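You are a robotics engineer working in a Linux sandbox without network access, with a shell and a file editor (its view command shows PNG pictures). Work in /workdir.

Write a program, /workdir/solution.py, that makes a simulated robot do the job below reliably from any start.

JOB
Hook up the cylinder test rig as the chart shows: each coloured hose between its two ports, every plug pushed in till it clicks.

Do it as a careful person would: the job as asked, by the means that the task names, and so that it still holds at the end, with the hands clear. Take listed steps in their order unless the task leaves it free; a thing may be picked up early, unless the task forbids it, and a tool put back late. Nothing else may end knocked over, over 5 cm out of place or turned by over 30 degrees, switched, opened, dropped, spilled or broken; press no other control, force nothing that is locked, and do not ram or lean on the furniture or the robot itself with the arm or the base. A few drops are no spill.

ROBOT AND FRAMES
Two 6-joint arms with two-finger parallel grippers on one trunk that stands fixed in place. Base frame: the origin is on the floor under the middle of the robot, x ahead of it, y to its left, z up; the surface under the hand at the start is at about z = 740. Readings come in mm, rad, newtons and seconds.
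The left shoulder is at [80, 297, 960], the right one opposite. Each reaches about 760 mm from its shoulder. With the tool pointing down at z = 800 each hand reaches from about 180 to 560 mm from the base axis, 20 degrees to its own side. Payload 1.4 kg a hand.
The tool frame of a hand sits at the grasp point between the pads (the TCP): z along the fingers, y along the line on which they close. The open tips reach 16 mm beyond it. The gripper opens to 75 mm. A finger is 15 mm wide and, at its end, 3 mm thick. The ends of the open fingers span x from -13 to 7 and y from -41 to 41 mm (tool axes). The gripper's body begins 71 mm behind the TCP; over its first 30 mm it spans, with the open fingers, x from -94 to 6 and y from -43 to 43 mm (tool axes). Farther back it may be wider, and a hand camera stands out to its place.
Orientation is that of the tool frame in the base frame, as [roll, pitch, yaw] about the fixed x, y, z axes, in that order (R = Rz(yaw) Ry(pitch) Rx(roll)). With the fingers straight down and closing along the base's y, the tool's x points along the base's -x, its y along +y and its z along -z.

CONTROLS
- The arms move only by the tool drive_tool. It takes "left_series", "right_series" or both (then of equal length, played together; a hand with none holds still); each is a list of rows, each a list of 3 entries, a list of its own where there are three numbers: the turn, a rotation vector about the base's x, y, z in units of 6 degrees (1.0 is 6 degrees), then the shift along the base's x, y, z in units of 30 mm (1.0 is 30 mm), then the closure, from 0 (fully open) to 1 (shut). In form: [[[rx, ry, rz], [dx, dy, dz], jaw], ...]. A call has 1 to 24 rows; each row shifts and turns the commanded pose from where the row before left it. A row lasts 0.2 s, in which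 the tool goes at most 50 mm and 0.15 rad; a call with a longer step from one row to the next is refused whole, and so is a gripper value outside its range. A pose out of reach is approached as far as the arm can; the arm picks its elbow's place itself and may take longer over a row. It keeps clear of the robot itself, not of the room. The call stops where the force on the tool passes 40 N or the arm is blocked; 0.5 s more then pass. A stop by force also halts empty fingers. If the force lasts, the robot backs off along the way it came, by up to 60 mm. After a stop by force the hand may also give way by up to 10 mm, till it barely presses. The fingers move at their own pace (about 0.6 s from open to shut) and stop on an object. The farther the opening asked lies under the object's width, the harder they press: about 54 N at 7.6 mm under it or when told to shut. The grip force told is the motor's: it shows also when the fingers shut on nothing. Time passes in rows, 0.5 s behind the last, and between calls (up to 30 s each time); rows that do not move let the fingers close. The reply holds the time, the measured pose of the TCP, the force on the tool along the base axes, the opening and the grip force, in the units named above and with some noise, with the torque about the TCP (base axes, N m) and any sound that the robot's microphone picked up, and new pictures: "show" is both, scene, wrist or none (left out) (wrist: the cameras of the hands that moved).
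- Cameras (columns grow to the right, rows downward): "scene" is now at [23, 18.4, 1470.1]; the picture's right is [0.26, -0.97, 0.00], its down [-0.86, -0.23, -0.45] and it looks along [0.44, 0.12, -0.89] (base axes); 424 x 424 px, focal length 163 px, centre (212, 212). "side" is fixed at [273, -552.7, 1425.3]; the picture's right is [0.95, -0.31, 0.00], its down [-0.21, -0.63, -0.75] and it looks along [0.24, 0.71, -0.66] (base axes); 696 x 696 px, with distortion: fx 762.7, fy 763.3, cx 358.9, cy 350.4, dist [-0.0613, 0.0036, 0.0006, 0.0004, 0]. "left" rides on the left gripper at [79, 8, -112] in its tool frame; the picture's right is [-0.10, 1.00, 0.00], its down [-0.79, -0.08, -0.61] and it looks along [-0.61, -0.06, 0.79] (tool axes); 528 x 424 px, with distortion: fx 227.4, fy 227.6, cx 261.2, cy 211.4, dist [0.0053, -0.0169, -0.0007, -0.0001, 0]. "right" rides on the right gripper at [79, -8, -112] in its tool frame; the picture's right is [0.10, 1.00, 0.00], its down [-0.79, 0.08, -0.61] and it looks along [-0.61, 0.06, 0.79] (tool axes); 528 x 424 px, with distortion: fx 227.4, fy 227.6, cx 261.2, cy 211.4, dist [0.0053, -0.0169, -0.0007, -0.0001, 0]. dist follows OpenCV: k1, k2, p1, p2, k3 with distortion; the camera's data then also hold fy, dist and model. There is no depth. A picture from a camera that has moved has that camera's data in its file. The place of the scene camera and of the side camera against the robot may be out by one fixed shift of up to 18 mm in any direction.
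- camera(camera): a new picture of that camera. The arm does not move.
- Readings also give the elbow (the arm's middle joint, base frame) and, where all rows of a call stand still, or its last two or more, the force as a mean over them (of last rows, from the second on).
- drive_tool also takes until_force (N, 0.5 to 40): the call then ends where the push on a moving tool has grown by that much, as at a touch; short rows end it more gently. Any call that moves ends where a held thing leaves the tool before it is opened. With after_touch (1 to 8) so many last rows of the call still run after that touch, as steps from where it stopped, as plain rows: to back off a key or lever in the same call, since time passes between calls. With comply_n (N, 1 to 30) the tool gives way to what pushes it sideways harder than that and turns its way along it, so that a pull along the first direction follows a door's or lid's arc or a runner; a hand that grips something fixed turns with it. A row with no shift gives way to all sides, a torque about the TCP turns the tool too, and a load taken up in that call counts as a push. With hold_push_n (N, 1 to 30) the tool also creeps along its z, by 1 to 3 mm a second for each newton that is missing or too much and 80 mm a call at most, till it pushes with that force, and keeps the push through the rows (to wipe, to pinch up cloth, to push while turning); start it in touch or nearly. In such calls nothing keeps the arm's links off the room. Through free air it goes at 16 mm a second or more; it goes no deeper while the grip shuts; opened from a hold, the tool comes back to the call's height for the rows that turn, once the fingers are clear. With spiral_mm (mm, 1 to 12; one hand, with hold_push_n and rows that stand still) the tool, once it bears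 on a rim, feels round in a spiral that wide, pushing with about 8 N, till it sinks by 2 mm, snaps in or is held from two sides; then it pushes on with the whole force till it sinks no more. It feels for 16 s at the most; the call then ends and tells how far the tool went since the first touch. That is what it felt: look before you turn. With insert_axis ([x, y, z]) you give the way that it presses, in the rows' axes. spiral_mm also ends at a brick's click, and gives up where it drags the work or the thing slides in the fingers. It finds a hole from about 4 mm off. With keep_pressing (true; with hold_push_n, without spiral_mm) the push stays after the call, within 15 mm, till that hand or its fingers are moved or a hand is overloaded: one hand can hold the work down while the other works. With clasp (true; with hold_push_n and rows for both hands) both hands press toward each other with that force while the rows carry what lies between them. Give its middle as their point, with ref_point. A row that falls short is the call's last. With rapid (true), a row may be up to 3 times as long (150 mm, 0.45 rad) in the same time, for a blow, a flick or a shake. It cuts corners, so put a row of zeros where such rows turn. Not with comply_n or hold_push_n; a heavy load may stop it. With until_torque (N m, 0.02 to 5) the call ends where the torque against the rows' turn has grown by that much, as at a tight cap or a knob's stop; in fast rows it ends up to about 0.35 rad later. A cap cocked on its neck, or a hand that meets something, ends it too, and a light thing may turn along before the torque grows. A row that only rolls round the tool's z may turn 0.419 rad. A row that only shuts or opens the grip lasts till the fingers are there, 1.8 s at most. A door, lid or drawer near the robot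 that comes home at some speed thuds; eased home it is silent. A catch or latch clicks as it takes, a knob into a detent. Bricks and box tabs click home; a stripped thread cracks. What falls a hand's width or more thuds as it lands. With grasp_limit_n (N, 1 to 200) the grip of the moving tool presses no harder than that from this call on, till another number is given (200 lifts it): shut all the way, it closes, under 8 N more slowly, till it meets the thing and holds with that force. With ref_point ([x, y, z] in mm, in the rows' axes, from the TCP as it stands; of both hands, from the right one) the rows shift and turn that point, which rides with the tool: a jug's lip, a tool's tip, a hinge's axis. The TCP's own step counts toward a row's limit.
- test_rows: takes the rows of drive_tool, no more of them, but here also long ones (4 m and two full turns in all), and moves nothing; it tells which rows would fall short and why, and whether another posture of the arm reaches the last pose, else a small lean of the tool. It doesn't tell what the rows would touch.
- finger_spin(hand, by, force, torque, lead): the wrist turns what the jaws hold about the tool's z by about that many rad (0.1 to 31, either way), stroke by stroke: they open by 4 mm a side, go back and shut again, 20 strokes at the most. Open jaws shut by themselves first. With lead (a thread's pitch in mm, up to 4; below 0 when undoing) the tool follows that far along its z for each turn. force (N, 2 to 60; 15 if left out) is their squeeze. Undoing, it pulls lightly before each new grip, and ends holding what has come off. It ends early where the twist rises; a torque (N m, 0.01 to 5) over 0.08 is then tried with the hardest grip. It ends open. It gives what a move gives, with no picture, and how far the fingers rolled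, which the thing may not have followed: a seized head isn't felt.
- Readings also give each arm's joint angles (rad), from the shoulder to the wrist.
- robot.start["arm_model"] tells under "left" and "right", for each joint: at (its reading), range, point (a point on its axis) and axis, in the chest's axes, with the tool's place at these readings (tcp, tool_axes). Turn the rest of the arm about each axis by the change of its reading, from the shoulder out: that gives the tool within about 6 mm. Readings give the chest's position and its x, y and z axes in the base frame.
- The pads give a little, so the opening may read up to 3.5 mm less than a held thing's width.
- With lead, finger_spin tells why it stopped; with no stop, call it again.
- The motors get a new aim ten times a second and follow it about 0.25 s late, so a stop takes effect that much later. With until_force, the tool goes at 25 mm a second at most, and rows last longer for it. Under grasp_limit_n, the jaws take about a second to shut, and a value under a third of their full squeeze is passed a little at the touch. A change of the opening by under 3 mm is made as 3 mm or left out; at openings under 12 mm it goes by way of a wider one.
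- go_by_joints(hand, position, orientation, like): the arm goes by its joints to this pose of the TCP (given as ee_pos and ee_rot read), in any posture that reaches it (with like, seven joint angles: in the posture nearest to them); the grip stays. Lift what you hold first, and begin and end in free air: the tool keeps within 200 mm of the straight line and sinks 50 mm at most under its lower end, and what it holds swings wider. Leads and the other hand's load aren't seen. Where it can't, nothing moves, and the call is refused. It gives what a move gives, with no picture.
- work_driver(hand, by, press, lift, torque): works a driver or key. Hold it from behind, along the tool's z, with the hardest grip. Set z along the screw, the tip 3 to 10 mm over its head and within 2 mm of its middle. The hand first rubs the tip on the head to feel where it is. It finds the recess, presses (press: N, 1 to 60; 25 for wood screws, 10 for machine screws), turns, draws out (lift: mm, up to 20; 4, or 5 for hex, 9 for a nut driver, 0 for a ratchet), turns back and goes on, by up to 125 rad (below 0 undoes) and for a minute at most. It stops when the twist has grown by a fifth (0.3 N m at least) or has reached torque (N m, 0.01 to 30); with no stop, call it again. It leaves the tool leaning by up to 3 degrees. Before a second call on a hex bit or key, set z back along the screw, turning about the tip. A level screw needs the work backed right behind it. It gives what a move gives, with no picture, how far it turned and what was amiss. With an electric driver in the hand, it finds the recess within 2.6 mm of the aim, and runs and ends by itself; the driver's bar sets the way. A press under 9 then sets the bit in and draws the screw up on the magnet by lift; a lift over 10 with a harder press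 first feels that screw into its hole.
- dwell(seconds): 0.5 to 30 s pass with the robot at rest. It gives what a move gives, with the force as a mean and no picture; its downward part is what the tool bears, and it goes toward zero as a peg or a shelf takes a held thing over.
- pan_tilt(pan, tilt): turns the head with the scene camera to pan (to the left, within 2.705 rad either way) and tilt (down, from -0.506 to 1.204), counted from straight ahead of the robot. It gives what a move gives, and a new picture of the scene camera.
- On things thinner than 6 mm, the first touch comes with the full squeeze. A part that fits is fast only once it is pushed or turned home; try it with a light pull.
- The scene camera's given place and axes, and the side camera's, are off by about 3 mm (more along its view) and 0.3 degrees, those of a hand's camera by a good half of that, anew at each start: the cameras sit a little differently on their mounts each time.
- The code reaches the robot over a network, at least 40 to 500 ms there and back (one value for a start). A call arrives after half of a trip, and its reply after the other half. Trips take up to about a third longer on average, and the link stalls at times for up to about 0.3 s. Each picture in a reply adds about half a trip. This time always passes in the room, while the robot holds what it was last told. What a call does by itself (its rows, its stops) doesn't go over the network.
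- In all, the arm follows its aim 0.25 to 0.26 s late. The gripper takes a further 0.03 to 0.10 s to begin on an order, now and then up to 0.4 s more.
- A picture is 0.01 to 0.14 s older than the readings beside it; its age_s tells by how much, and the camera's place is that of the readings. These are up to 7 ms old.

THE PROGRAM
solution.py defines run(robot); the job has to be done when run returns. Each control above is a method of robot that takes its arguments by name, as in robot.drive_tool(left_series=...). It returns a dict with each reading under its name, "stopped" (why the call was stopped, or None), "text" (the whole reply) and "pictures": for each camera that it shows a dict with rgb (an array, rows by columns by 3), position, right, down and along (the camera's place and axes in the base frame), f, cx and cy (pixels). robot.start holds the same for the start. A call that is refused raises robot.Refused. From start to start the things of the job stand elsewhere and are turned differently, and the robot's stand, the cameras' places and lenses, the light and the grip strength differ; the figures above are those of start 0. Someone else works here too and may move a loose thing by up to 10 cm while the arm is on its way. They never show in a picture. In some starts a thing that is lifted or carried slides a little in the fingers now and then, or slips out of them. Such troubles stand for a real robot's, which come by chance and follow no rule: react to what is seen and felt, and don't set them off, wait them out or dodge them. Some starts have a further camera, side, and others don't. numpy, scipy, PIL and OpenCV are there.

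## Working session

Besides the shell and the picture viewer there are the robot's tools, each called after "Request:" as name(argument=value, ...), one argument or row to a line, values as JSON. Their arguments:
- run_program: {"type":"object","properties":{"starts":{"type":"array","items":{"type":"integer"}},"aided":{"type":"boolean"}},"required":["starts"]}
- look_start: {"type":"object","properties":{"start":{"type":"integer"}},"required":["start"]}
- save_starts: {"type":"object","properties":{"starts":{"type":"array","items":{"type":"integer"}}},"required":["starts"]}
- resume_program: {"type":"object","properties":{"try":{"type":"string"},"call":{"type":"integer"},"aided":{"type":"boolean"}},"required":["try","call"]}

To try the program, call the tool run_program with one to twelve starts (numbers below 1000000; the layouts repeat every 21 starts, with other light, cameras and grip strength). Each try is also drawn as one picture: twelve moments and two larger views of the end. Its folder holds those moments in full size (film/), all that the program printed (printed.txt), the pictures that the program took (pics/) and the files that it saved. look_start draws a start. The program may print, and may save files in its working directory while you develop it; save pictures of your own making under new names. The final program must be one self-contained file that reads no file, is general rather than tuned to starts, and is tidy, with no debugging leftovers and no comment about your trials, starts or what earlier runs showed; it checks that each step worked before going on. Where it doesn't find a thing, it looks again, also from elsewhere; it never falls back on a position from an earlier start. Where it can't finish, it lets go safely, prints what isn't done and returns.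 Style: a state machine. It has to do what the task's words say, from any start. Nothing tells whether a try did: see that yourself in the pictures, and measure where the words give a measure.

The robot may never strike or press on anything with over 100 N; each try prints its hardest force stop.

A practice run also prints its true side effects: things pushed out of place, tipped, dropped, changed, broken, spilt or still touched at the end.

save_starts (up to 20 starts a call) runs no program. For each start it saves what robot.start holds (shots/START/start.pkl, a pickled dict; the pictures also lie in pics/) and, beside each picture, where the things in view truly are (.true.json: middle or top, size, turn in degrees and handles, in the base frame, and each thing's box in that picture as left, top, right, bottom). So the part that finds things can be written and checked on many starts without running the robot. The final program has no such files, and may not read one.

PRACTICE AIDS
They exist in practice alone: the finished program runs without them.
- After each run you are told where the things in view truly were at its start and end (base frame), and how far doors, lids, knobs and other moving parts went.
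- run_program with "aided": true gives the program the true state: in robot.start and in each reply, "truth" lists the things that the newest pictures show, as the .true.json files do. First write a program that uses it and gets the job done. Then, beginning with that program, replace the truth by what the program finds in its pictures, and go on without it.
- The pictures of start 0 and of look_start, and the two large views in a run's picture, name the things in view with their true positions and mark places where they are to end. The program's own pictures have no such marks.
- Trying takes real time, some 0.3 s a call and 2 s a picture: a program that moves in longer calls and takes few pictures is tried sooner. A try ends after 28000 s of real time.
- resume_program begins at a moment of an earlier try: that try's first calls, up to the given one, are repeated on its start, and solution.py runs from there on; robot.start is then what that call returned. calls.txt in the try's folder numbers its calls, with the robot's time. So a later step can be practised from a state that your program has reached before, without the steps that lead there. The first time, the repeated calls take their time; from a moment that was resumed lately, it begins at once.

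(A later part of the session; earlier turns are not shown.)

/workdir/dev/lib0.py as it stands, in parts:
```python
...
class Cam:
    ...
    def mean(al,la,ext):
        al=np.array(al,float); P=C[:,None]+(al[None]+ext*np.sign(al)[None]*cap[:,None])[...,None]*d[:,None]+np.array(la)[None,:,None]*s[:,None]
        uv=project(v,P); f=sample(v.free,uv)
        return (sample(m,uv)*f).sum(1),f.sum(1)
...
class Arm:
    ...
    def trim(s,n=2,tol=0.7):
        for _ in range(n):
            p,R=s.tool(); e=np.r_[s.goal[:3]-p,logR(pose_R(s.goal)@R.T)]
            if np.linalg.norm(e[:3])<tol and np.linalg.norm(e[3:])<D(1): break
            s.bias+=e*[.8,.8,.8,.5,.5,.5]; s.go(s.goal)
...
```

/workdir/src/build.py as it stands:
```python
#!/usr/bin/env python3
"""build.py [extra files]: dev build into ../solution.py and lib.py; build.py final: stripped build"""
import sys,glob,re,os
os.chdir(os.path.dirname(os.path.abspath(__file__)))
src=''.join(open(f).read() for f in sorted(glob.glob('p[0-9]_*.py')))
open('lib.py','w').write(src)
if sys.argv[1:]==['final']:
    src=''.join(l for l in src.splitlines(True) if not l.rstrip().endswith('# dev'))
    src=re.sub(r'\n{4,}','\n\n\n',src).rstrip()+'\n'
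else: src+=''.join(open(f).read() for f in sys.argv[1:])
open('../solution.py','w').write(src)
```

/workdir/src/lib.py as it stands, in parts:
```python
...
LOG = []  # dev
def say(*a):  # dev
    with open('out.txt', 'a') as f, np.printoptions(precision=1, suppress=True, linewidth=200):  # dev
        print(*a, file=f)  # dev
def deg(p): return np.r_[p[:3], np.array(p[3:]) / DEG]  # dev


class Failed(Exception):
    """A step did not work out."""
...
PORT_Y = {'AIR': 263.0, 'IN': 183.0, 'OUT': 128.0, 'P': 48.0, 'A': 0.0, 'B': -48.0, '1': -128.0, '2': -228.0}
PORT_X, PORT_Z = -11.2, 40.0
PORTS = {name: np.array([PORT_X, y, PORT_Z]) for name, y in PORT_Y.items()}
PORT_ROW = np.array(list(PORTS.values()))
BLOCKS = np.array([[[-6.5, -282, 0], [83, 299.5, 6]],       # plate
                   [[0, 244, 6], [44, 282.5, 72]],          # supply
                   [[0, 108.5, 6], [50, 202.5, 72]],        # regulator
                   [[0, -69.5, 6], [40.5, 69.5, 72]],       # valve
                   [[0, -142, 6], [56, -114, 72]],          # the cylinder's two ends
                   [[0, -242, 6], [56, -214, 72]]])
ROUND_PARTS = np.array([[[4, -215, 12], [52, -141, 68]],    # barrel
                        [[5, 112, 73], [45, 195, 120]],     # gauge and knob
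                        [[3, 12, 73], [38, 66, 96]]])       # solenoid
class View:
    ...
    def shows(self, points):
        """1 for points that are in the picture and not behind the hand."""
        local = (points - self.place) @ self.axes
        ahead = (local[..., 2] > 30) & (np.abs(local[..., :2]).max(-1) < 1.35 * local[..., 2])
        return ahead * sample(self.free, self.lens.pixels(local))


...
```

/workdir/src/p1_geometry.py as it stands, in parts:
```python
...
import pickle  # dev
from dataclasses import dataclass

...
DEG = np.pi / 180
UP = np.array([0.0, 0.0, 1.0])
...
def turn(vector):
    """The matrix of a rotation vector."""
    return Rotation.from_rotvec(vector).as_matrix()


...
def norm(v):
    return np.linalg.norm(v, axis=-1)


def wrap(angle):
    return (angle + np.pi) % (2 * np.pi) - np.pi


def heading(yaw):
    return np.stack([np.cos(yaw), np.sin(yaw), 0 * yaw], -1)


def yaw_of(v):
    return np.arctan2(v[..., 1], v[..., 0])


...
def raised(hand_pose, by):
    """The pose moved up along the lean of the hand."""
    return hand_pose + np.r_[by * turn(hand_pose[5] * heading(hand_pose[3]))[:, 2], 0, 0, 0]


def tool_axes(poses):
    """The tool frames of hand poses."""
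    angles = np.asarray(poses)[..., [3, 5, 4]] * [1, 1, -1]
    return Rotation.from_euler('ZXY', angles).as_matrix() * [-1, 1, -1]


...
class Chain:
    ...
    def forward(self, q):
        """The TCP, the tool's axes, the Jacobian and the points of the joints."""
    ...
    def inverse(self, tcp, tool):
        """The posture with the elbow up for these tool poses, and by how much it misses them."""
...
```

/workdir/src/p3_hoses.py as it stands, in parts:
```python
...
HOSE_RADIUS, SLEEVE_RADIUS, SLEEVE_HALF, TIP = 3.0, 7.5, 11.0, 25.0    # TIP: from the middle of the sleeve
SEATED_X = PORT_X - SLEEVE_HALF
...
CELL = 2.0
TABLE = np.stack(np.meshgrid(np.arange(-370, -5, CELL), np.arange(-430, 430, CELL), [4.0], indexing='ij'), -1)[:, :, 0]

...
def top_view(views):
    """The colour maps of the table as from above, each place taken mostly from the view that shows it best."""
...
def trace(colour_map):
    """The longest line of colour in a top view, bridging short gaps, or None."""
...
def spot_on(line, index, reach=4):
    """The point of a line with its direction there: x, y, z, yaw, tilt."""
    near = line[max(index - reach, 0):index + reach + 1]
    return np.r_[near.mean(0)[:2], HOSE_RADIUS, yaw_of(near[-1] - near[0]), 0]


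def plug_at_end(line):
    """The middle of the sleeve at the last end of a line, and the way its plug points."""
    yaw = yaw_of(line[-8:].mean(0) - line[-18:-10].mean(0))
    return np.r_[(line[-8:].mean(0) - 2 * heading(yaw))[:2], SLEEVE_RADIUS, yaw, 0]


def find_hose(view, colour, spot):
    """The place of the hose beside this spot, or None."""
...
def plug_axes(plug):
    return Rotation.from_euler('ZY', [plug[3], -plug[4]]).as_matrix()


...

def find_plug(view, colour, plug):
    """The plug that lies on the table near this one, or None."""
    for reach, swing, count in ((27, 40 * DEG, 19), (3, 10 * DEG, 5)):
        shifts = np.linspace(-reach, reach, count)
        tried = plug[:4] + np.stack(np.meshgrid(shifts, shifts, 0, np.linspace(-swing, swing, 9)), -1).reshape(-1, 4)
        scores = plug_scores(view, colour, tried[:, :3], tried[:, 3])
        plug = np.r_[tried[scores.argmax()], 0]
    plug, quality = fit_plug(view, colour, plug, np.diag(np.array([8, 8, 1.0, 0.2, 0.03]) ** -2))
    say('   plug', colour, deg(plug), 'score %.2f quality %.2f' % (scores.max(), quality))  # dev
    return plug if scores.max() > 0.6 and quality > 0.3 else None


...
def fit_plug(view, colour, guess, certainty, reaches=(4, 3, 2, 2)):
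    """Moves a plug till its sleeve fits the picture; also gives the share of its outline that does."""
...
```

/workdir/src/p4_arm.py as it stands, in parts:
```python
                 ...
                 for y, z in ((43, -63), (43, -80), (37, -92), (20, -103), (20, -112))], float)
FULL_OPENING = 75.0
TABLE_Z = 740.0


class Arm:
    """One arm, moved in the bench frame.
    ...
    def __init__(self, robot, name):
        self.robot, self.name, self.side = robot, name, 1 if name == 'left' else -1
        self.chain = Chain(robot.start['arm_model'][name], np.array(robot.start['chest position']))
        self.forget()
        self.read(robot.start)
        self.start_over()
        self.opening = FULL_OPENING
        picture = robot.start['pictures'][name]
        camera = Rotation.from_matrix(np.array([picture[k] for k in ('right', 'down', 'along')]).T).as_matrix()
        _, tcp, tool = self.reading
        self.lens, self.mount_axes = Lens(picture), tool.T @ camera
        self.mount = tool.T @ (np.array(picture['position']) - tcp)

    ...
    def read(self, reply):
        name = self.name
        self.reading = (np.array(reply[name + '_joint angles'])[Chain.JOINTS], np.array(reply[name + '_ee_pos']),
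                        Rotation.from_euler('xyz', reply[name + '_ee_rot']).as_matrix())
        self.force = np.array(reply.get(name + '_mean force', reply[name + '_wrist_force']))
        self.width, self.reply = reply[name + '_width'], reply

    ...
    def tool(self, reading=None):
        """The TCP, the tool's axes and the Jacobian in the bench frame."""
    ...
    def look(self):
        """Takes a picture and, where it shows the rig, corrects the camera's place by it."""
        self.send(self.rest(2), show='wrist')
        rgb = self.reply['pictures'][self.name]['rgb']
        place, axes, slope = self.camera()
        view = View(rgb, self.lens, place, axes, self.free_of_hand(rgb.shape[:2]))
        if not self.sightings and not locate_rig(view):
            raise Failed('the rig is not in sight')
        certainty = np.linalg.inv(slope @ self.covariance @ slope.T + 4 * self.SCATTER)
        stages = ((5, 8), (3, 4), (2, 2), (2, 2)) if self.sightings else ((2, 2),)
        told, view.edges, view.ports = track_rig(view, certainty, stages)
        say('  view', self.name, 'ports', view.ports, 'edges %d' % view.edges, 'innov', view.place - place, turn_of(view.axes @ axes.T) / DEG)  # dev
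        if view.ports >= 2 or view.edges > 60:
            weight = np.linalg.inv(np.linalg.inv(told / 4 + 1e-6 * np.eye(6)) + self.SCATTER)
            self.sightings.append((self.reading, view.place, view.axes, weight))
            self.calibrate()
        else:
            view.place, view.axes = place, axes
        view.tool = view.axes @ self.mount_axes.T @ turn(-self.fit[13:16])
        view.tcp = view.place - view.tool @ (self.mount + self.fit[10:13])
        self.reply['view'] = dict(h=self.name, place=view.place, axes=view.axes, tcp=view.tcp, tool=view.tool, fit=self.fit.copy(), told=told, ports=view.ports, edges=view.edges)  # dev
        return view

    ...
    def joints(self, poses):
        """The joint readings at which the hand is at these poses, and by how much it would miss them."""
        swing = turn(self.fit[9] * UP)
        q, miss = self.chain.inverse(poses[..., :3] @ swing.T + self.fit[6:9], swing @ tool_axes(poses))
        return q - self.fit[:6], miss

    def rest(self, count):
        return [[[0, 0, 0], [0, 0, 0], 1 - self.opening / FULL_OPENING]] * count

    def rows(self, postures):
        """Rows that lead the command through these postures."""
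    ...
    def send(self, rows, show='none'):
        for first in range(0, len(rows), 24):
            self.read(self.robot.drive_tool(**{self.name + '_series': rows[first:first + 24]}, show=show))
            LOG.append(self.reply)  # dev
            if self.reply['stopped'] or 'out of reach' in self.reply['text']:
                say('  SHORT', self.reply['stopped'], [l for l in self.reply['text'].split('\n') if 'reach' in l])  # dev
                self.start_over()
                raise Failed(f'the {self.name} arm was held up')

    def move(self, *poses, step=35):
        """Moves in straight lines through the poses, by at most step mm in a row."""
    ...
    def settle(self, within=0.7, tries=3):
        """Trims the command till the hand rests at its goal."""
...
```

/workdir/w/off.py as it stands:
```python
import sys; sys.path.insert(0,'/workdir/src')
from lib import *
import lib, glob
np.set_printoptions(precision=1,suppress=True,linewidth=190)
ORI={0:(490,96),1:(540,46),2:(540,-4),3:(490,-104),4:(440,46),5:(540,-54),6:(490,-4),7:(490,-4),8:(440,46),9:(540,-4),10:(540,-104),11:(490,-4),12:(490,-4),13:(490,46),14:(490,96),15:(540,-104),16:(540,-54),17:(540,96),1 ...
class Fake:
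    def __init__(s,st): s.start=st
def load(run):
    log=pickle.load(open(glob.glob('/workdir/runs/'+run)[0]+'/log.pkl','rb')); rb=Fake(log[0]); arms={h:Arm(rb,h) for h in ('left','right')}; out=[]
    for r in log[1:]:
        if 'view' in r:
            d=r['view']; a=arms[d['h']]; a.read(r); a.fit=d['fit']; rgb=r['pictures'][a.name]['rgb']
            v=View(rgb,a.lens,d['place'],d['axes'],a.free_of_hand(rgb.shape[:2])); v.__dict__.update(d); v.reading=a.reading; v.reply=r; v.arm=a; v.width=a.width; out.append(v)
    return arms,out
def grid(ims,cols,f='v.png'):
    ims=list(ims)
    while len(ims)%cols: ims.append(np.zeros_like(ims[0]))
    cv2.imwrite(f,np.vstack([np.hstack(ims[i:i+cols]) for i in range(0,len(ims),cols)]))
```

View /workdir/w/v.png

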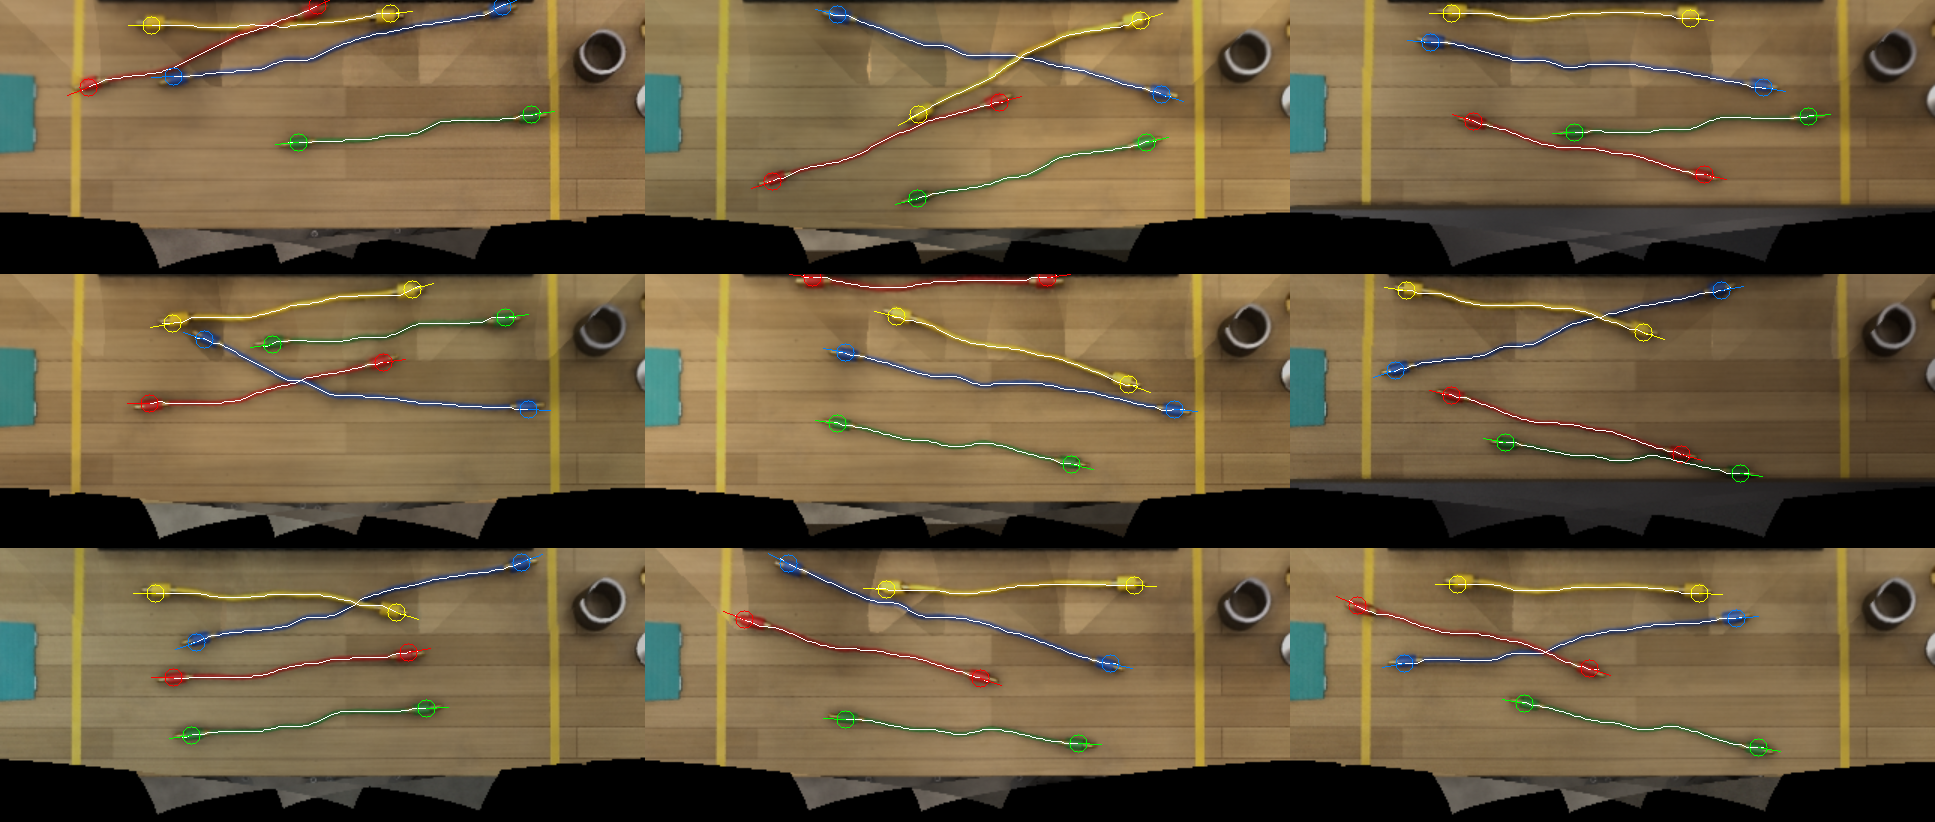

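```bash
cd /workdir/src && python3 - <<'E'
s=open('p3_hoses.py').read()
s=s.replace("np.arange(-370, -5, CELL)","np.arange(-370, 5, CELL)")
s=s.replace("""    yaw = yaw_of(line[-8:].mean(0) - line[-18:-10].mean(0))
    return np.r_[(line[-8:].mean(0) - 2 * heading(yaw))[:2], SLEEVE_RADIUS, yaw, 0]""","""    yaw = yaw_of(line[-11:].mean(0) - line[-20:-12].mean(0))
    return np.r_[line[-11:].mean(0)[:2] - 2 * heading(yaw)[:2], SLEEVE_RADIUS, yaw, 0]""")
s+='''

@dataclass
class Hose:
    """One hose of the chart, and what is known of it."""
    colour: str
    ports: tuple            # in the order in which they are plugged
    side: int               # of the arm that plugs it: 1 left, -1 right
    length: float           # between the middles of its sleeves
    slant: float            # from straight out of its first port: friction still holds its free end there
    line: np.ndarray = None     # from its first plug to its second
    plugs: list = None
    seated: int = 0
    shifts: int = 0
    failures: int = 0

    def root(self):
        return np.array([SEATED_X, PORT_Y[self.ports[0]], PORT_Z])

    def locate(self, colour_map, views):
        """Finds the hose and its plugs in a top view and the pictures that it was made from."""
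        self.line, self.plugs = trace(colour_map), None
        if self.line is None:
            return
        ends = self.line[[0, -1]]
        if np.diff(norm(ends - self.root()) if self.seated else -self.side * ends[:, 1]) < 0:
            self.line = self.line[::-1]
        self.plugs = []
        for line in (self.line[::-1], self.line):
            rough = plug_at_end(line)
            view = max(views, key=lambda v: v.shows(rough[:3]) / norm(rough[:3] - v.place))
            fitted = None if self.seated > len(self.plugs) else find_plug(view, self.colour, rough, 12)
            self.plugs.append(rough if fitted is None else fitted)

    def whole(self):
        """Whether all of it that should lie on the table was seen."""
        seen = 0 if self.line is None else 3.0 * len(self.line)
        return self.length * (0.7 if self.seated else 1) < seen < self.length + 90

    def balls(self):
        """Points along the hose with its radius there."""
        if self.seated == 2:
            return self.loop()
        if self.line is None:
            return np.zeros((0, 4))
        balls = [np.c_[self.line[9:-9, :2], np.full((len(self.line[9:-9]), 2), HOSE_RADIUS)]]
        for plug in self.plugs:
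            along = np.arange(-18, 23, 2.5)
            radii = np.where(np.abs(along) < 7, SLEEVE_RADIUS, np.where(np.abs(along) < 10, 6, HOSE_RADIUS))
            balls.append(np.c_[plug[:3] + along[:, None] * heading(plug[3]), radii])
        return np.vstack(balls)

    def loop(self):
        """The loop that it makes between its ports, thickened for not being known well."""
        first, second = (PORT_Y[port] for port in self.ports)
        t = np.linspace(0, np.pi, 120)
        depth = 0.5 * np.sqrt(self.length ** 2 - 1.5 * (first - second) ** 2) - 10
        y = (first + second) / 2 + np.cos(t) * ((first - second) / 2 + self.side * 30 * np.sin(t) ** 2)
        return np.c_[SEATED_X - depth * np.sin(t), y, PORT_Z - 30 * np.sin(t) ** 2, 8 + 10 * np.sin(t)]


def chart():
    """The hoses as the chart shows them."""
    return [Hose('green', ('1', 'B'), -1, 308, 47 * DEG), Hose('blue', ('2', 'A'), -1, 438, 60 * DEG),
            Hose('yellow', ('OUT', 'P'), 1, 308, 47 * DEG), Hose('red', ('AIR', 'IN'), 1, 308, 47 * DEG)]
'''
s=s.replace("def find_plug(view, colour, plug):","def find_plug(view, colour, plug, within):").replace("((27, 40 * DEG, 19), (3, 10 * DEG, 5))","((within, 40 * DEG, int(within / 1.5) + 1), (3, 10 * DEG, 5))")
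open('p3_hoses.py','w').write(s)

s=open('p4_arm.py').read()
s=s.replace('''FULL_OPENING = 75.0
TABLE_Z = 740.0
''','''FULL_OPENING, NARROW = 75.0, 24.0
TABLE_Z = 740.0
PLATFORM = np.array([[-400, -600, 785], [172, 600, 862]])    # the robot's own, with the room that it keeps
TRAVEL_Z = 165.0


def hand_points(opening):
    """Points all over the fingers, the gripper's body and the camera, in the tool frame."""
    z = np.array([13, 10, 7, 3, -2, -8, -15, -23, -32, -42, -52, -62])
    front = np.interp(-z, [-16, -9, 14, 45, 62], [-5, -15, -30, -55, -90])
    outside = opening / 2 + np.interp(-z, [-13, 36, 62], [3, 15.5, 24.5])
    fingers = [np.c_[7 + (front - 7) * share, side * outside, z] for side in (-1, 1) for share in (0, 0.33, 0.66, 1)]
    tips = [(x, side * (opening / 2 + y), depth) for side in (-1, 1) for y in (0, 3) for x, depth in ((-5, 16), (6, 13))]
    body = [(x, y, z) for x in (-72, -46, -20, 6) for y in (-36, 0, 36) for z in (-70, -86)]
    camera = [(79 + x, y, -112 + z) for x in (-12, 12) for y in (-20, 20) for z in (-12, 12)]
    return np.vstack(fingers + [tips, body, camera])
''')
s=s.replace("    def rest(self, count):",'''    def reaches(self, poses, opening=NARROW):
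        """Whether the hand can take these poses without meeting a joint's end or the robot's platform."""
        q, miss = self.joints(poses)
        tcp, axes, _, points = self.chain.forward(q)
        hand = tcp[..., None, :] + hand_points(opening) @ axes.swapaxes(-1, -2)
        return ((miss < 1) & ((q > self.chain.limits[:, 0] + 0.05) & (q < self.chain.limits[:, 1] - 0.05)).all(-1)
                & (norm(points[..., 3, :] - points[..., 1, :]) < 0.985 * self.chain.length)
                & ~((hand > PLATFORM[0]) & (hand < PLATFORM[1])).all(-1).any(-1))

    def rest(self, count):''')
s+='''
    def overhead(self, hand_pose):
        """Poses that lead from this one up to where the hand may travel freely."""
        clear = raised(hand_pose, np.clip(110 - hand_pose[2], 0, 60))
        top = np.r_[min(clear[0], -100), clear[1], max(clear[2], TRAVEL_Z), clear[3], np.clip(clear[4], 0.45, 0.55), 0]
        return [clear, top] if hand_pose[2] < TRAVEL_Z - 1 else []

    def travel(self, target):
        """Goes to a pose over the tops of all things."""
        self.move(*self.overhead(self.goal), *self.overhead(target)[::-1], target, step=45)

    def park(self):
        """Takes the hand out of the other one's way."""
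        parked = pose(300 - self.fit[6], 520 * self.side - self.fit[7], 200, 10 * self.side, 25)
        if norm(self.goal[:3] - parked[:3]) > 40:
            self.travel(parked)

    def set_opening(self, opening):
        self.opening = opening
        self.send(self.rest(3))

    def press(self, hand_pose, point, force, rows=2):
        """Holds a pose while the hand presses with this force at a point; the soft joints are led by their give."""
        tcp, _, jacobian = self.tool()
        give = jacobian.T @ np.r_[force, np.cross(point - tcp, force)] / self.STIFFNESS
        start = self.chain.inverse(self.command[0] - self.trim[:3], turn(-self.trim[3:]) @ self.command[1])[0]
        self.goal = hand_pose
        self.send(self.rows(np.linspace(start, self.joints(hand_pose)[0] + give, rows + 1)[1:]) + self.rest(2))
'''
s=s.replace("        self.opening = FULL_OPENING\n","        self.opening = NARROW\n")
open('p4_arm.py','w').write(s)
E
cat > p5_plan.py <<'E'


# ---------------------------------------------------------------- choosing where and how to grip

SOLIDS = np.vstack([BLOCKS, ROUND_PARTS, np.stack([PORT_ROW - [0, 9, 9], PORT_ROW + [-PORT_X, 9, 9]], 1),
                    [[[-200, -600, 0], [0, -338, 40]]]])    # the last: the things of the next work place
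HOVER = 32.0


@dataclass
class Grasp:
    """A way to take a hose or a plug from the table."""
    arm: Arm
    spot: np.ndarray    # what is taken: x, y, z, yaw, tilt
    is_plug: bool
    flip: float         # the hand's yaw less the spot's
    pitch: float
    roll: float
    opening: float
    cost: float = 0.0

    def pose(self, spot=None):
        """The hand's pose with the spot between the pads and the lower fingertip on the table."""
        spot = self.spot if spot is None else spot
        yaw, sin, cos = spot[3] + self.flip, np.sin(self.pitch), np.cos(self.pitch)
        ahead = 16 * sin + (3.5 if self.is_plug else -1)
        depth = max(7 * sin + 13 * cos, 16 * cos - 5 * sin)
        middle = SLEEVE_RADIUS if self.is_plug else HOSE_RADIUS
        above = depth + ((self.opening / 2 + 3) * abs(np.sin(self.roll)) - middle) / np.cos(self.roll)
        yaw = wrap(yaw + 0.6 * self.arm.side) - 0.6 * self.arm.side
        return raised(np.r_[np.r_[spot[:2], middle] - ahead * heading(yaw), yaw, self.pitch, self.roll], above)

    def approach(self, spot=None):
        return np.array([raised(self.pose(spot), by) for by in (0, 15, HOVER, 70)])


class Obstacles:
    """The rig and the hoses other than the one at hand."""

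    def __init__(self, hoses):
        self.balls = np.vstack([hose.balls() for hose in hoses] + [[[1000, 0, 0, 0]]])
        self.tree = cKDTree(self.balls[:, :3])

    def room(self, poses, opening):
        """The least room that the hand has at these poses: from solid things, and from hoses."""
        local = hand_points(opening)
        points = (poses[:, None, :3] + local @ tool_axes(poses).swapaxes(-1, -2)).reshape(-1, 3)
        solid = norm(np.maximum(np.maximum(SOLIDS[:, 0] - points[:, None], points[:, None] - SOLIDS[:, 1]), 0)).min(1)
        distance, nearest = self.tree.query(points)
        return (solid - np.tile(0.05 * (16 - local[:, 2]), len(poses))).min(), (distance - self.balls[nearest, 3]).min()

    def best(self, grasps, further, count=60):
        """The cheapest of these grasps, counting in its want of room, whose poses and further ones are in reach."""
        best = None
        for grasp in sorted(grasps, key=lambda g: g.cost):
            if best and grasp.cost >= best.cost:
                break
            solid, hoses = self.room(grasp.approach(), grasp.opening)
            grasp.cost += 3 * max(5 - solid, 0) + 4 * max(5 - hoses, 0) + 30 * (hoses < 0)
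            if solid > 1.5 and not (best and grasp.cost >= best.cost):
                poses = [*grasp.approach(), *grasp.arm.overhead(grasp.approach()[2]), *further(grasp)]
                if grasp.arm.reaches(np.array(poses), grasp.opening).all():
                    best = grasp
        return best


def port_pose(arm, pitch, port):
    """The pose of a hand that has put a plug into this port, leaning as little as its reach allows, or None."""
    for roll in np.array([0, 6, 12, 18, 24]) * -arm.side:
        at = raised(np.r_[PORTS[port] - [SLEEVE_HALF + 16 * np.sin(pitch) + 3.5, 0, 0], 0, pitch, roll * DEG], 8)
        if arm.reaches(np.array([at + [12, -8 * arm.side, 0, 0, 0, 0], at - [40, 0, 0, 0, 0, 0], raised(at, 60)])).all():
            return at
    return None


def plug_grasps(arm, plug, port):
    pitches = [pitch * DEG for pitch in (33, 39, 45) if port_pose(arm, pitch * DEG, port) is not None]
    return [Grasp(arm, plug, True, 0, pitch, roll * DEG, opening,
                  0.5 * abs(roll) + 0.4 * (pitch / DEG - 33) + 0.8 * (28 - opening))
            for pitch in pitches for roll in (0, -7, 7, -14, 14, -21, 21) for opening in (28, 24, 21)]


def hose_grasps(arms, hose, middle):
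    """Grasps all along a hose, the cheaper the nearer to the point that lies so far along its line."""
    grasps = []
    spots = [(spot_on(hose.line, index), False, 3.0 * index) for index in range(16, len(hose.line) - 16, 3)]
    spots += [(plug, True, along) for plug, along in list(zip(hose.plugs, (18, 3.0 * len(hose.line) - 18)))[hose.seated:]]
    for spot, is_plug, along in spots:
        for arm, flip, roll, wide in product(arms, (0, np.pi), (0, -6, 6, -12, 12, -20, 20), (0, 1)):
            if is_plug or abs(roll) < 15:
                cost = (abs(along - middle) / 25) ** 1.7 + 0.8 * abs(roll) + 4 * (1 - wide) + 2 * (arm.side != hose.side)
                opening = (21, 28)[wide] if is_plug else (14, 22)[wide]
                grasps.append(Grasp(arm, spot, is_plug, flip, (30 if is_plug else 17) * DEG, roll * DEG, opening, cost))
    return grasps


def ready_line(hose):
    """Where a hose's sleeves should lie for plugging it: the first near its port, the second where it can stay."""
    free = hose.root() + (hose.length + 10) * heading(np.pi + hose.side * hose.slant)
    reach = -62 - free[0]
    return np.array([free + [reach, hose.side * np.sqrt(hose.length ** 2 - reach ** 2), 0], free]) * [1, 1, 0]


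def carried(spot, ends, new_ends):
    """Where a spot on a hose gets to when the hose's ends are taken to new places."""
    swing = wrap(yaw_of(new_ends[1] - new_ends[0]) - yaw_of(ends[1] - ends[0]))
    return np.r_[new_ends.mean(0) + turn(swing * UP) @ (spot[:3] - ends.mean(0)), spot[3] + swing, 0]
E
sed -i 's/^from dataclasses import dataclass/from dataclasses import dataclass\nfrom itertools import product/' p1_geometry.py
./build.py; cd ../w; cat > k1.py <<'E'
from off import *
arms,V=load('016_start2')
for a in arms.values():
    print(a.name,a.chain.limits/DEG,a.chain.length)
for o in sorted(set(ORI.values())):
    s=''
    for h in chart():
        a=arms['left' if h.side>0 else 'right']; a.fit[:]=0; a.fit[6:9]=*o,740
        r=ready_line(h); y=yaw_of(r[0]-r[1]); ob=Obstacles([])
        s+=' | '+h.colour[0]
        for p in h.ports:
            P=port_pose(a,33*DEG,p); s+=' %s'%('X' if P is None else '%d'%round(P[5]/DEG))
        for dy in (-15,0,15):
            g=ob.best(plug_grasps(a,np.r_[r[0,:2],7.5,y+dy*DEG*h.side,0],h.ports[0]),lambda g:[]); s+=' a:'+('X' if g is None else '%d/%d'%(round(g.pitch/DEG),round(g.roll/DEG)))
        for al in (35,43,52):
            al=(al+(13 if h.colour=='blue' else 0))*DEG; f=h.root()+h.length*(1-al**2/10)*heading(np.pi+h.side*al)
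            g=ob.best(plug_grasps(a,np.r_[f[:2],7.5,np.pi+h.side*1.5*al,0],h.ports[1]),lambda g:[]); s+=' b:'+('X' if g is None else '%d/%d'%(round(g.pitch/DEG),round(g.roll/DEG)))
    print(o,s)
for h in chart(): print(ready_line(h).ravel())
for p in PORT_Y:
    print(p,[np.round(Obstacles([]).room(port_pose(arms['left' if PORT_Y[p]>20 else 'right'],pi*DEG,p)[None],15)[0],1) for pi in (25,30,33,39)])
E
time python3 k1.py
```

```text
left [[-148.  173.]
 [ -88.  118.]
 [   2.  175.]
 [ -88.   88.]
 [   2.  178.]
 [-118.  118.]] 516.2315764396162
right [[-148.  173.]
 [ -88.  118.]
 [   2.  175.]
 [ -88.   88.]
 [   2.  178.]
 [-118.  118.]] 516.2522076222011
(440, -54)  | g 0 0 a:33/0 a:33/0 a:33/0 b:45/21 b:39/7 b:33/0 | b 0 0 a:33/0 a:33/0 a:33/0 b:X b:33/14 b:33/0 | y 0 0 a:33/0 a:33/0 a:X b:45/-21 b:39/-7 b:33/0 | r 0 0 a:33/0 a:33/0 a:33/0 b:45/-21 b:39/-7 b:33/0
(440, 46)  | g 0 0 a:33/0 a:33/0 a:X b:45/21 b:39/7 b:33/0 | b 0 0 a:33/0 a:33/0 a:X b:X b:33/14 b:33/0 | y 0 0 a:33/0 a:33/0 a:33/0 b:45/-21 b:39/-7 b:33/0 | r 0 0 a:33/0 a:33/0 a:33/0 b:45/-21 b:39/-7 b:33/0
(490, -104)  | g 0 0 a:33/0 a:33/0 a:33/0 b:33/0 b:33/0 b:33/0 | b 0 0 a:33/0 a:33/0 a:33/0 b:33/14 b:33/0 b:33/0 | y 0 0 a:33/0 a:33/0 a:X b:33/0 b:33/0 b:33/0 | r 0 0 a:33/0 a:33/0 a:33/0 b:33/0 b:33/0 b:33/0
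(490, -54)  | g 0 0 a:33/0 a:33/0 a:33/0 b:33/0 b:33/0 b:33/0 | b 0 0 a:33/0 a:33/0 a:33/0 b:33/14 b:33/0 b:33/0 | y 0 0 a:33/0 a:33/0 a:33/0 b:33/0 b:33/0 b:33/0 | r 0 0 a:33/0 a:33/0 a:33/0 b:33/0 b:33/0 b:33/0
(490, -4)  | g 0 0 a:33/0 a:33/0 a:33/0 b:33/0 b:33/0 b:33/0 | b 0 0 a:33/0 a:33/0 a:33/0 b:33/14 b:33/0 b:33/0 | y 0 0 a:33/0 a:33/0 a:33/0 b:33/0 b:33/0 b:33/0 | r 0 0 a:33/0 a:33/0 a:33/0 b:33/0 b:33/0 b:33/0
(490, 46)  | g 0 0 a:33/0 a:33/0 a:33/0 b:33/0 b:33/0 b:33/0 | b 0 0 a:33/0 a:33/0 a:33/0 b:33/14 b:33/0 b:33/0 | y 0 0 a:33/0 a:33/0 a:33/0 b:33/0 b:33/0 b:33/0 | r 0 0 a:33/0 a:33/0 a:33/0 b:33/0 b:33/0 b:33/0
(490, 96)  | g 0 0 a:33/0 a:33/0 a:X b:33/0 b:33/0 b:33/0 | b 0 0 a:33/0 a:33/0 a:X b:33/14 b:33/0 b:33/0 | y 0 0 a:33/0 a:33/0 a:33/0 b:33/0 b:33/0 b:33/0 | r 0 0 a:33/0 a:33/0 a:33/0 b:33/-7 b:33/0 b:33/0
(540, -104)  | g 0 0 a:33/0 a:33/0 a:33/0 b:33/0 b:33/0 b:33/0 | b 0 0 a:33/0 a:33/0 a:33/0 b:33/0 b:33/0 b:33/0 | y 0 0 a:33/0 a:33/0 a:X b:33/0 b:33/0 b:33/7 | r 0 0 a:33/0 a:33/0 a:33/0 b:33/0 b:33/0 b:33/0
(540, -54)  | g 0 0 a:33/0 a:33/0 a:33/0 b:33/0 b:33/0 b:33/0 | b 0 0 a:33/0 a:33/0 a:33/0 b:33/0 b:33/0 b:33/0 | y 0 0 a:33/0 a:33/0 a:33/-7 b:33/0 b:33/0 b:33/0 | r 0 0 a:33/0 a:33/0 a:33/0 b:33/0 b:33/0 b:33/0
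(540, -4)  | g 0 0 a:33/0 a:33/0 a:33/0 b:33/0 b:33/0 b:33/0 | b 0 0 a:33/0 a:33/0 a:33/0 b:33/0 b:33/0 b:33/0 | y 0 0 a:33/0 a:33/0 a:33/0 b:33/0 b:33/0 b:33/0 | r 0 0 a:33/0 a:33/0 a:33/0 b:33/0 b:33/0 b:33/0
(540, 46)  | g 0 0 a:33/0 a:33/0 a:33/0 b:33/0 b:33/0 b:33/0 | b 0 0 a:33/0 a:33/0 a:33/0 b:33/0 b:33/0 b:33/0 | y 0 0 a:33/0 a:33/0 a:33/0 b:33/0 b:33/0 b:33/0 | r 0 0 a:33/0 a:33/0 a:33/0 b:33/0 b:33/0 b:33/0
(540, 96)  | g 0 0 a:33/0 a:33/0 a:X b:33/0 b:33/0 b:33/0 | b 0 6 a:33/0 a:33/0 a:33/0 b:33/0 b:33/0 b:33/-7 | y 0 0 a:33/0 a:33/0 a:33/0 b:33/0 b:33/0 b:33/0 | r 0 0 a:33/0 a:33/0 a:33/0 b:33/-14 b:33/0 b:33/0
[ -62.  -147.4    0.  -239.1  104.6    0. ]
[ -62.  -237.4    0.  -246.2  160.     0. ]
[ -62.   147.4    0.  -239.1 -104.6    0. ]
[ -62.   282.4    0.  -239.1   30.4    0. ]
AIR [np.float64(4.2), np.float64(5.4), np.float64(6.3), np.float64(7.8)]
IN [np.float64(1.1), np.float64(5.4), np.float64(6.3), np.float64(7.8)]
OUT [np.float64(1.1), np.float64(5.4), np.float64(6.3), np.float64(7.8)]
P [np.float64(4.2), np.float64(5.4), np.float64(6.3), np.float64(7.8)]
A [np.float64(4.1), np.float64(5.5), np.float64(6.3), np.float64(7.8)]
B [np.float64(3.7), np.float64(5.4), np.float64(6.3), np.float64(7.8)]
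1 [np.float64(4.2), np.float64(5.4), np.float64(6.3), np.float64(7.8)]
2 [np.float64(4.2), np.float64(5.4), np.float64(6.3), np.float64(7.8)]
real	0m9.149s
user	0m9.093s
sys	0m0.159s
```

```bash
cd /workdir/src && python3 - <<'E'
s=open('p5_plan.py').read()
s=s.replace('''    return [Grasp(arm, plug, True, 0, pitch, roll * DEG, opening,
                  0.5 * abs(roll) + 0.4 * (pitch / DEG - 33) + 0.8 * (28 - opening))
            for pitch in pitches for roll in (0, -7, 7, -14, 14, -21, 21) for opening in (28, 24, 21)]''','''    return [Grasp(arm, plug, True, askew * DEG, pitch, roll * DEG, opening,
                  0.5 * abs(roll) + 0.4 * (pitch / DEG - 33) + 0.8 * (28 - opening) + abs(askew))
            for pitch, roll, opening, askew in product(pitches, (0, -7, 7, -14, 14, -21, 21), (28, 24, 21), (0, -8, 8, -15, 15))
            if opening > 20 + 0.4 * abs(askew)]''')
s=s.replace("def best(self, grasps, further, count=60):","def best(self, grasps, further=lambda grasp: []):")
open('p5_plan.py','w').write(s)
s=open('p4_arm.py').read()
s=s.replace("""        view.tcp = view.place - view.tool @ (self.mount + self.fit[10:13])
""","""        view.tcp = view.place - view.tool @ (self.mount + self.fit[10:13])
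        view.drift = view.tcp - self.tool()[0]
""")
s=s.replace("            LOG.append(self.reply)  # dev\n","            LOG.append(self.reply); self.reply['cmd'] = (self.name, self.command)  # dev\n")
s=s.replace("say('  view', self.name,","say('  view #%d' % sum('view' in r for r in LOG), self.name,")
s+='''
    def touch_table(self, firmness):
        """Goes down in small steps till the table pushes back."""
        before = self.force[2]
        for _ in range(9):
            self.move(raised(self.goal, -1.2))
            if self.force[2] - before > firmness:
                return
'''
open('p4_arm.py','w').write(s)
E
cat > p6_job.py <<'E'


# ---------------------------------------------------------------- handling hoses and plugs

# Where to try around a port's middle (Y, Z) when the plug does not go in.
SEARCH = [(0, 0), (0, 2), (0, -2), (2, 0), (-2, 0), (0, 4), (0, -4), (3, 3), (-3, 3), (3, -3), (-3, -3)]


def take(grasp, colour, obstacles):
    """Looks once more at what is to be taken, and takes it."""
    arm = grasp.arm
    say('TAKE', arm.name, colour, 'plug' if grasp.is_plug else 'hose', deg(grasp.pose()), grasp.opening, 'cost %.0f' % grasp.cost, obstacles.room(grasp.approach(), grasp.opening))  # dev
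    arm.opening = grasp.opening
    arm.travel(raised(grasp.pose(), HOVER))
    view = arm.look()
    found = find_plug(view, colour, grasp.spot, 21) if grasp.is_plug else find_hose(view, colour, grasp.spot)
    if found is None or norm(found[:2] - grasp.spot[:2]) > 16:
        raise Failed(f'the {colour} hose is not where it was')
    say('   found', deg(found - grasp.spot), 'drift', view.drift)  # dev
    grasp.spot = found
    if obstacles.room(grasp.approach(), grasp.opening)[0] <= 0:
        raise Failed(f'no room to take the {colour} hose')
    grasp.spot[:2] -= view.drift[:2]
    arm.move(raised(grasp.pose(), 20))
    arm.settle(1.5, 1)
    arm.move(raised(grasp.pose(), 5), step=15)
    arm.settle(1.2, 1)
    arm.touch_table(4.5 + 25 * abs(np.sin(grasp.roll)))
    arm.set_opening(0)
    say('   grip', arm.width, 'dz', arm.pose()[2] - grasp.pose()[2], 'F', arm.force)  # dev
    if not holds(grasp):
        raise Failed(f'missed the {colour} hose')


def holds(grasp):
    return 10.5 < grasp.arm.width < 16.5 if grasp.is_plug else 1.5 < grasp.arm.width < 8.5


def let_go(arm):
    arm.set_opening(NARROW)
    arm.move(*arm.overhead(arm.goal), step=25)


class HeldPlug:
    """A plug in the fingers."""

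    def __init__(self, grasp, colour):
        self.grasp, self.arm, self.colour = grasp, grasp.arm, colour
        tcp, axes, _ = self.arm.tool()
        self.middle = axes.T @ (np.r_[grasp.spot[:2], SLEEVE_RADIUS] - tcp) * [1, 0, 1]
        self.axis = tool_axes(pose(0, 0, 0, 0, grasp.pitch / DEG)).T @ [1, 0, 0]
        self.tip = self.middle + TIP * self.axis
        say('   in hand', tool_axes(pose(0, 0, 0, 0, grasp.pitch / DEG)) @ self.middle)  # dev

    def tip_place(self):
        tcp, axes, _ = self.arm.tool()
        return tcp + axes @ self.tip

    def hand_for(self, tip, angles):
        return np.r_[tip - tool_axes(np.r_[tip, angles]) @ self.tip, angles]

    def sight(self):
        """Finds the tip by a picture that shows the sleeve and the rig together."""
        view = self.arm.look()
        axis, up = view.tool @ self.axis, view.tool @ np.cross(self.axis, [0, 1, 0])
        certainty = np.diag([4.0, 4.0, 4.0, 0.02, 0.02]) ** 2
        certainty = np.linalg.inv(certainty)
        certainty[:3, :3] += np.outer(up, up) / 0.1 ** 2
        guess = np.r_[view.tcp + view.tool @ self.middle, yaw_of(axis), np.arcsin(axis[2])]
        plug, quality = fit_plug(view, self.colour, guess, certainty, (8, 5, 3, 2, 2))
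        say('   held', deg(plug), 'moved', deg(plug - guess), 'quality %.2f' % quality, 'drift', view.drift)  # dev
        self.arm.reply['view']['held'] = (self.colour, plug)  # dev
        if quality < 0.25:
            raise Failed(f'the {self.colour} plug is not seen in the fingers')
        tcp, axes, _ = self.arm.tool()
        self.middle = view.tool.T @ (plug[:3] - view.tcp)
        self.tip = axes.T @ (plug[:3] + TIP * plug_axes(plug)[:, 0] - tcp)

    def press(self, aim, angles, force, rows=2):
        tip = self.tip_place()
        self.arm.press(self.hand_for(np.r_[tip[0] + 2 * np.sign(force), aim[1:]], angles), tip, np.array([force, 0, 0]), rows)
        say('   press', force, 'tip', self.tip_place() - aim, deg(self.arm.pose())[3:], 'F', self.arm.force, 'w', self.arm.width, [l for l in self.arm.reply['text'].split('\n') if 'heard' in l])  # dev
        return self.tip_place()[0] - PORT_X - 0.3 * force

    def push_home(self, aim, angles):
        """Pushes harder and harder while the plug goes in; tells whether it snapped."""
        for force in range(3, 34, 3):
            depth = self.press(aim, angles, force)
            if 'snap' in self.arm.reply['text']:
                return True
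            if force >= 15 and depth < 2:
                break
        return False

    def plug_into(self, port, angles):
        arm = self.arm
        for attempt, (y, z) in enumerate(SEARCH):
            aim = PORTS[port] + [0, y, z]
            arm.move(self.hand_for(aim - [9, 0, 0], angles), step=10)
            arm.settle(1.0, 2)
            self.sight()
            for gap in (6, 3):
                arm.move(self.hand_for(aim - [gap, 0, 0], angles), step=10)
                arm.settle(0.5, 2)
            say('   aim', port, (y, z), 'tip', self.tip_place() - aim)  # dev
            snapped = self.push_home(aim, angles)
            self.press(aim, angles, 8, 3)
            self.press(aim, angles, 0, 3)
            if snapped:
                v = arm.look(); arm.reply['view']['seated'] = (self.colour, port, self.middle, self.axis, self.tip)  # dev
                if self.press(aim, angles, -5, 3) > 9:
                    self.press(aim, angles, 0)
                    return
        raise Failed(f'the {self.colour} plug does not go into port {port}')


# ---------------------------------------------------------------- the job

class Job:
    """The state machine: each state does its step and gives the next state."""

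    def __init__(self, robot):
        self.arms = {arm.side: arm for arm in (Arm(robot, 'left'), Arm(robot, 'right'))}
        self.hoses, self.hose, self.grasp = chart(), None, None
        self.failures = 0

    def calibrate(self):
        for side, arm in self.arms.items():
            self.arms[-side].park()
            for y, x, pitch in ((60, -150, 42), (0, -110, 45), (130, -130, 38), (-40, -90, 40)):
                arm.travel(pose(x, side * y, TRAVEL_Z, 0, pitch))
                try:
                    arm.look()
                    break
                except Failed:
                    continue
            else:
                raise Failed('the rig is not found')
            arm.goal = arm.pose()
            for x, y, z, yaw, pitch, roll in ((-120, -30, 110, 25, 25, 0), (-110, 150, 80, 50, 30, 0),
                                              (-90, 60, 80, 0, 33, -15), (-130, 120, 80, -85, 25, 0)):
                there = pose(x, side * y, z, side * yaw, pitch, side * roll)
                if arm.reaches(there):
                    arm.move(there)
                    arm.look()
        return self.survey

    def survey(self):
        views = []
        for side, arm in sorted(self.arms.items(), key=lambda item: item[0] * item[1].goal[1]):
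            places = np.array([pose(-205, side * y, z, 0, pitch) for pitch in (5, 12) for z in (190, 170) for y in (150, 190)])
            arm.opening = NARROW
            arm.travel(places[arm.reaches(places).argmax()])
            views.append(arm.look())
        maps = top_view(views)
        for hose in self.hoses:
            if hose.seated < 2:
                hose.locate(maps[hose.colour], views)
                say('  ', hose.colour, hose.seated, None if hose.line is None else (3 * len(hose.line), deg(hose.plugs[0]), deg(hose.plugs[1])))  # dev
        LOG[-1]['survey'] = [(h.colour, h.balls(), h.plugs) for h in self.hoses]  # dev
        return self.choose

    def obstacles(self):
        return Obstacles([hose for hose in self.hoses if hose is not self.hose])

    def choose(self):
        left = sorted((hose for hose in self.hoses if hose.seated < 2), key=lambda hose: -hose.seated)
        if not left:
            return self.finish
        hose = self.hose = left[0]
        if not hose.whole():
            raise Failed(f'the {hose.colour} hose is not found')
        arm, obstacles = self.arms[hose.side], self.obstacles()
        free = hose.plugs[1][:3] - hose.root()
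        slant = wrap(yaw_of(free) - np.pi) * hose.side
        say('CHOOSE', hose.colour, hose.seated, 'slant %.0f dist %.0f' % (slant / DEG, norm(free[:2])))  # dev
        if hose.seated or (-6 * DEG < slant - hose.slant < 10 * DEG and norm(free[:2]) > hose.length - 15):
            self.grasp = obstacles.best(plug_grasps(arm, hose.plugs[hose.seated], hose.ports[hose.seated]))
            if self.grasp and self.grasp.cost < 45:
                return self.plug
        if hose.seated:
            raise Failed('no swing yet')
        return self.shift

    def shift(self):
        hose, obstacles = self.hose, self.obstacles()
        ends, new_ends = np.array(hose.plugs)[:, :3] * [1, 1, 0], ready_line(hose)

        def way(grasp):
            start, end = grasp.pose(), grasp.pose(carried(grasp.spot, ends, new_ends))
            height = 0.36 * hose.length
            return [raised(start, 40), raised(start, height), raised(end, height), raised(end, 40), raised(end, 2)]

        grasp = obstacles.best(hose_grasps(self.arms.values(), hose, 1.5 * len(hose.line)), way)
        if grasp is None:
            raise Failed(f'no way to take the {hose.colour} hose')
        self.arms[-grasp.arm.side].park()
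        take(grasp, hose.colour, obstacles)
        grasp.arm.move(*way(grasp)[:3], step=20)
        peek(grasp.arm)  # dev
        grasp.arm.move(*way(grasp)[3:], step=14)
        let_go(grasp.arm)
        hose.shifts += 1
        return self.survey

    def plug(self):
        hose, grasp = self.hose, self.grasp
        arm, port = grasp.arm, hose.ports[hose.seated]
        self.arms[-arm.side].park()
        take(grasp, hose.colour, self.obstacles())
        held, angles = HeldPlug(grasp, hose.colour), port_pose(arm, grasp.pitch, port)[3:]
        lifted, before = raised(arm.goal, 45), held.hand_for(PORTS[port] + [-14, 0, 12], angles)
        way = [lifted, before]
        if hose.seated:
            halfway = (lifted + before) / 2
            way = [lifted, halfway + [0, -40 * hose.side, 20, 0, 0, 0], before + [-25, -30 * hose.side, 15, 0, 0, 0], before]
        arm.move(*way, step=12)
        peek(arm)  # dev
        if not holds(grasp):
            raise Failed(f'the {hose.colour} plug slipped')
        held.plug_into(port, angles)
        hose.seated += 1
        let_go(arm)
        return self.survey

    def recover(self):
        for arm in self.arms.values():
            if arm.opening == 0:
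                let_go(arm)
        return self.survey if self.failures < 3 else self.finish

    def finish(self):
        for arm in self.arms.values():
            arm.park()
        for hose in self.hoses:
            for port in hose.ports[hose.seated:]:
                print(f'Not done: the {hose.colour} hose is not plugged into port {port}.')
        return None


def peek(arm):  # dev
    try: arm.robot.camera(camera='side')  # dev
    except arm.robot.Refused: arm.robot.camera(camera='scene')  # dev


def run(robot):
    job = Job(robot)
    state = job.calibrate
    try:  # dev
      while state:  # dev
        say('STATE', state.__name__, 'call', len(LOG))  # dev
        try: state = state()  # dev
        except Failed as failure: say('FAILED', failure); job.failures += 1; state = job.recover  # dev
      peek(job.arms[1])  # dev
    finally: pickle.dump([robot.start] + LOG, open('log.pkl', 'wb'))  # dev
    while state:
        try:
            state = state()
        except Failed as failure:
            print(failure)
            job.failures += 1
            state = job.recover
E
./build.py
```

```text
(no output)
```

Request:
run_program(
  starts=[7],
)

```text
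start 7: the program ran to its end; ended at 266 s after 137 calls; force stops 0; side effects: none; picture: runs/017_start7/film.png
truly, at the start (base frame, mm): red air hose middle [472.0, 46.0, 744.0]; red hose plug middle [473.0, 202.0, 747.0], turned 0.0 degrees; red hose plug middle [472.0, -110.0, 747.0], turned 1.0 degrees; yellow air hose middle [383.0, -64.0, 744.0]; yellow hose plug middle [427.0, 85.0, 747.0], turned -17.0 degrees; yellow hose plug middle [339.0, -214.0, 747.0], turned 163.0 degrees; green air hose middle [257.0, 12.0, 744.0]; green hose plug middle [283.0, 166.0, 747.0], turned 168.0 degrees; green hose plug middle [231.0, -142.0, 747.0], turned -9.0 degrees; blue air hose middle [338.0, -61.0, 744.0]; blue hose plug middle [375.0, 157.0, 747.0], turned -10.0 degrees; blue hose plug middle [300.0, -279.0, 747.0], turned -10.0 degrees; teal mailer right inner wall middle [333.0, 406.0, 741.0], turned to 0.0 degrees (shut 90.0, open 0.0); steel tyre middle [403.0, -370.0, 752.0], turned -90.0 degrees; teal mailer right wall top middle [333.0, 435.0, 741.0], turned to 0.0 degrees (shut 90.0, open 0.0); teal mailer right outer wall middle [333.0, 465.0, 741.0], turned to -0.0 degrees (shut 90.0, open 0.0)
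truly, at the end (base frame, mm): red air hose middle [472.0, 46.0, 744.0]; red hose plug middle [473.0, 202.0, 747.0], turned 0.0 degrees; red hose plug middle [472.0, -110.0, 747.0], turned 1.0 degrees; yellow air hose middle [391.0, -70.0, 744.0]; yellow hose plug middle [423.0, 82.0, 748.0], turned 169.0 degrees; yellow hose plug middle [362.0, -224.0, 748.0], turned -11.0 degrees; green air hose middle [330.0, -81.0, 767.0]; green hose plug middle [214.0, 18.0, 748.0], turned 40.0 degrees; green hose plug middle [469.0, -131.0, 782.0], turned 89.0 degrees; blue air hose middle [343.0, -60.0, 744.0]; blue hose plug middle [374.0, 159.0, 748.0], turned -74.0 degrees; blue hose plug middle [304.0, -277.0, 748.0], turned 169.0 degrees; flanged inner race middle [348.0, -450.0, 758.0], turned -90.0 degrees; teal mailer right front ear middle [251.0, 470.0, 741.0], turned to -0.0 degrees (shut 90.0, open 0.0); teal mailer right outer wall middle [333.0, 465.0, 741.0], turned to -0.0 degrees (shut 90.0, open 0.0); teal mailer middle [333.0, 585.0, 741.0], turned -90.0 degrees
truly, parts that move: teal mailer right inner wall turns from 90 (shut) to 0 (open) degrees: 0 at the start, 0 to 0 on the way, 0 at the end; teal mailer right wall top turns from 90 (shut) to 0 (open) degrees: 0 at the start, 0 to 0 on the way, 0 at the end; teal mailer right outer wall turns from 90 (shut) to 0 (open) degrees: -0 at the start, -0 to -0 on the way, -0 at the end; teal mailer right front ear turns from 90 (shut) to 0 (open) degrees: -0 at the start, -0 to -0 on the way, -0 at the end; teal mailer front wall turns from 90 (shut) to 0 (open) degrees: 0 at the start, 0 to 0 on the way, 0 at the end
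Not done: the green hose is not plugged into port B.
Not done: the blue hose is not plugged into port 2.
Not done: the blue hose is not plugged into port A.
Not done: the yellow hose is not plugged into port OUT.
Not done: the yellow hose is not plugged into port P.
Not done: the red hose is not plugged into port AIR.
Not done: the red hose is not plugged into port IN.
```

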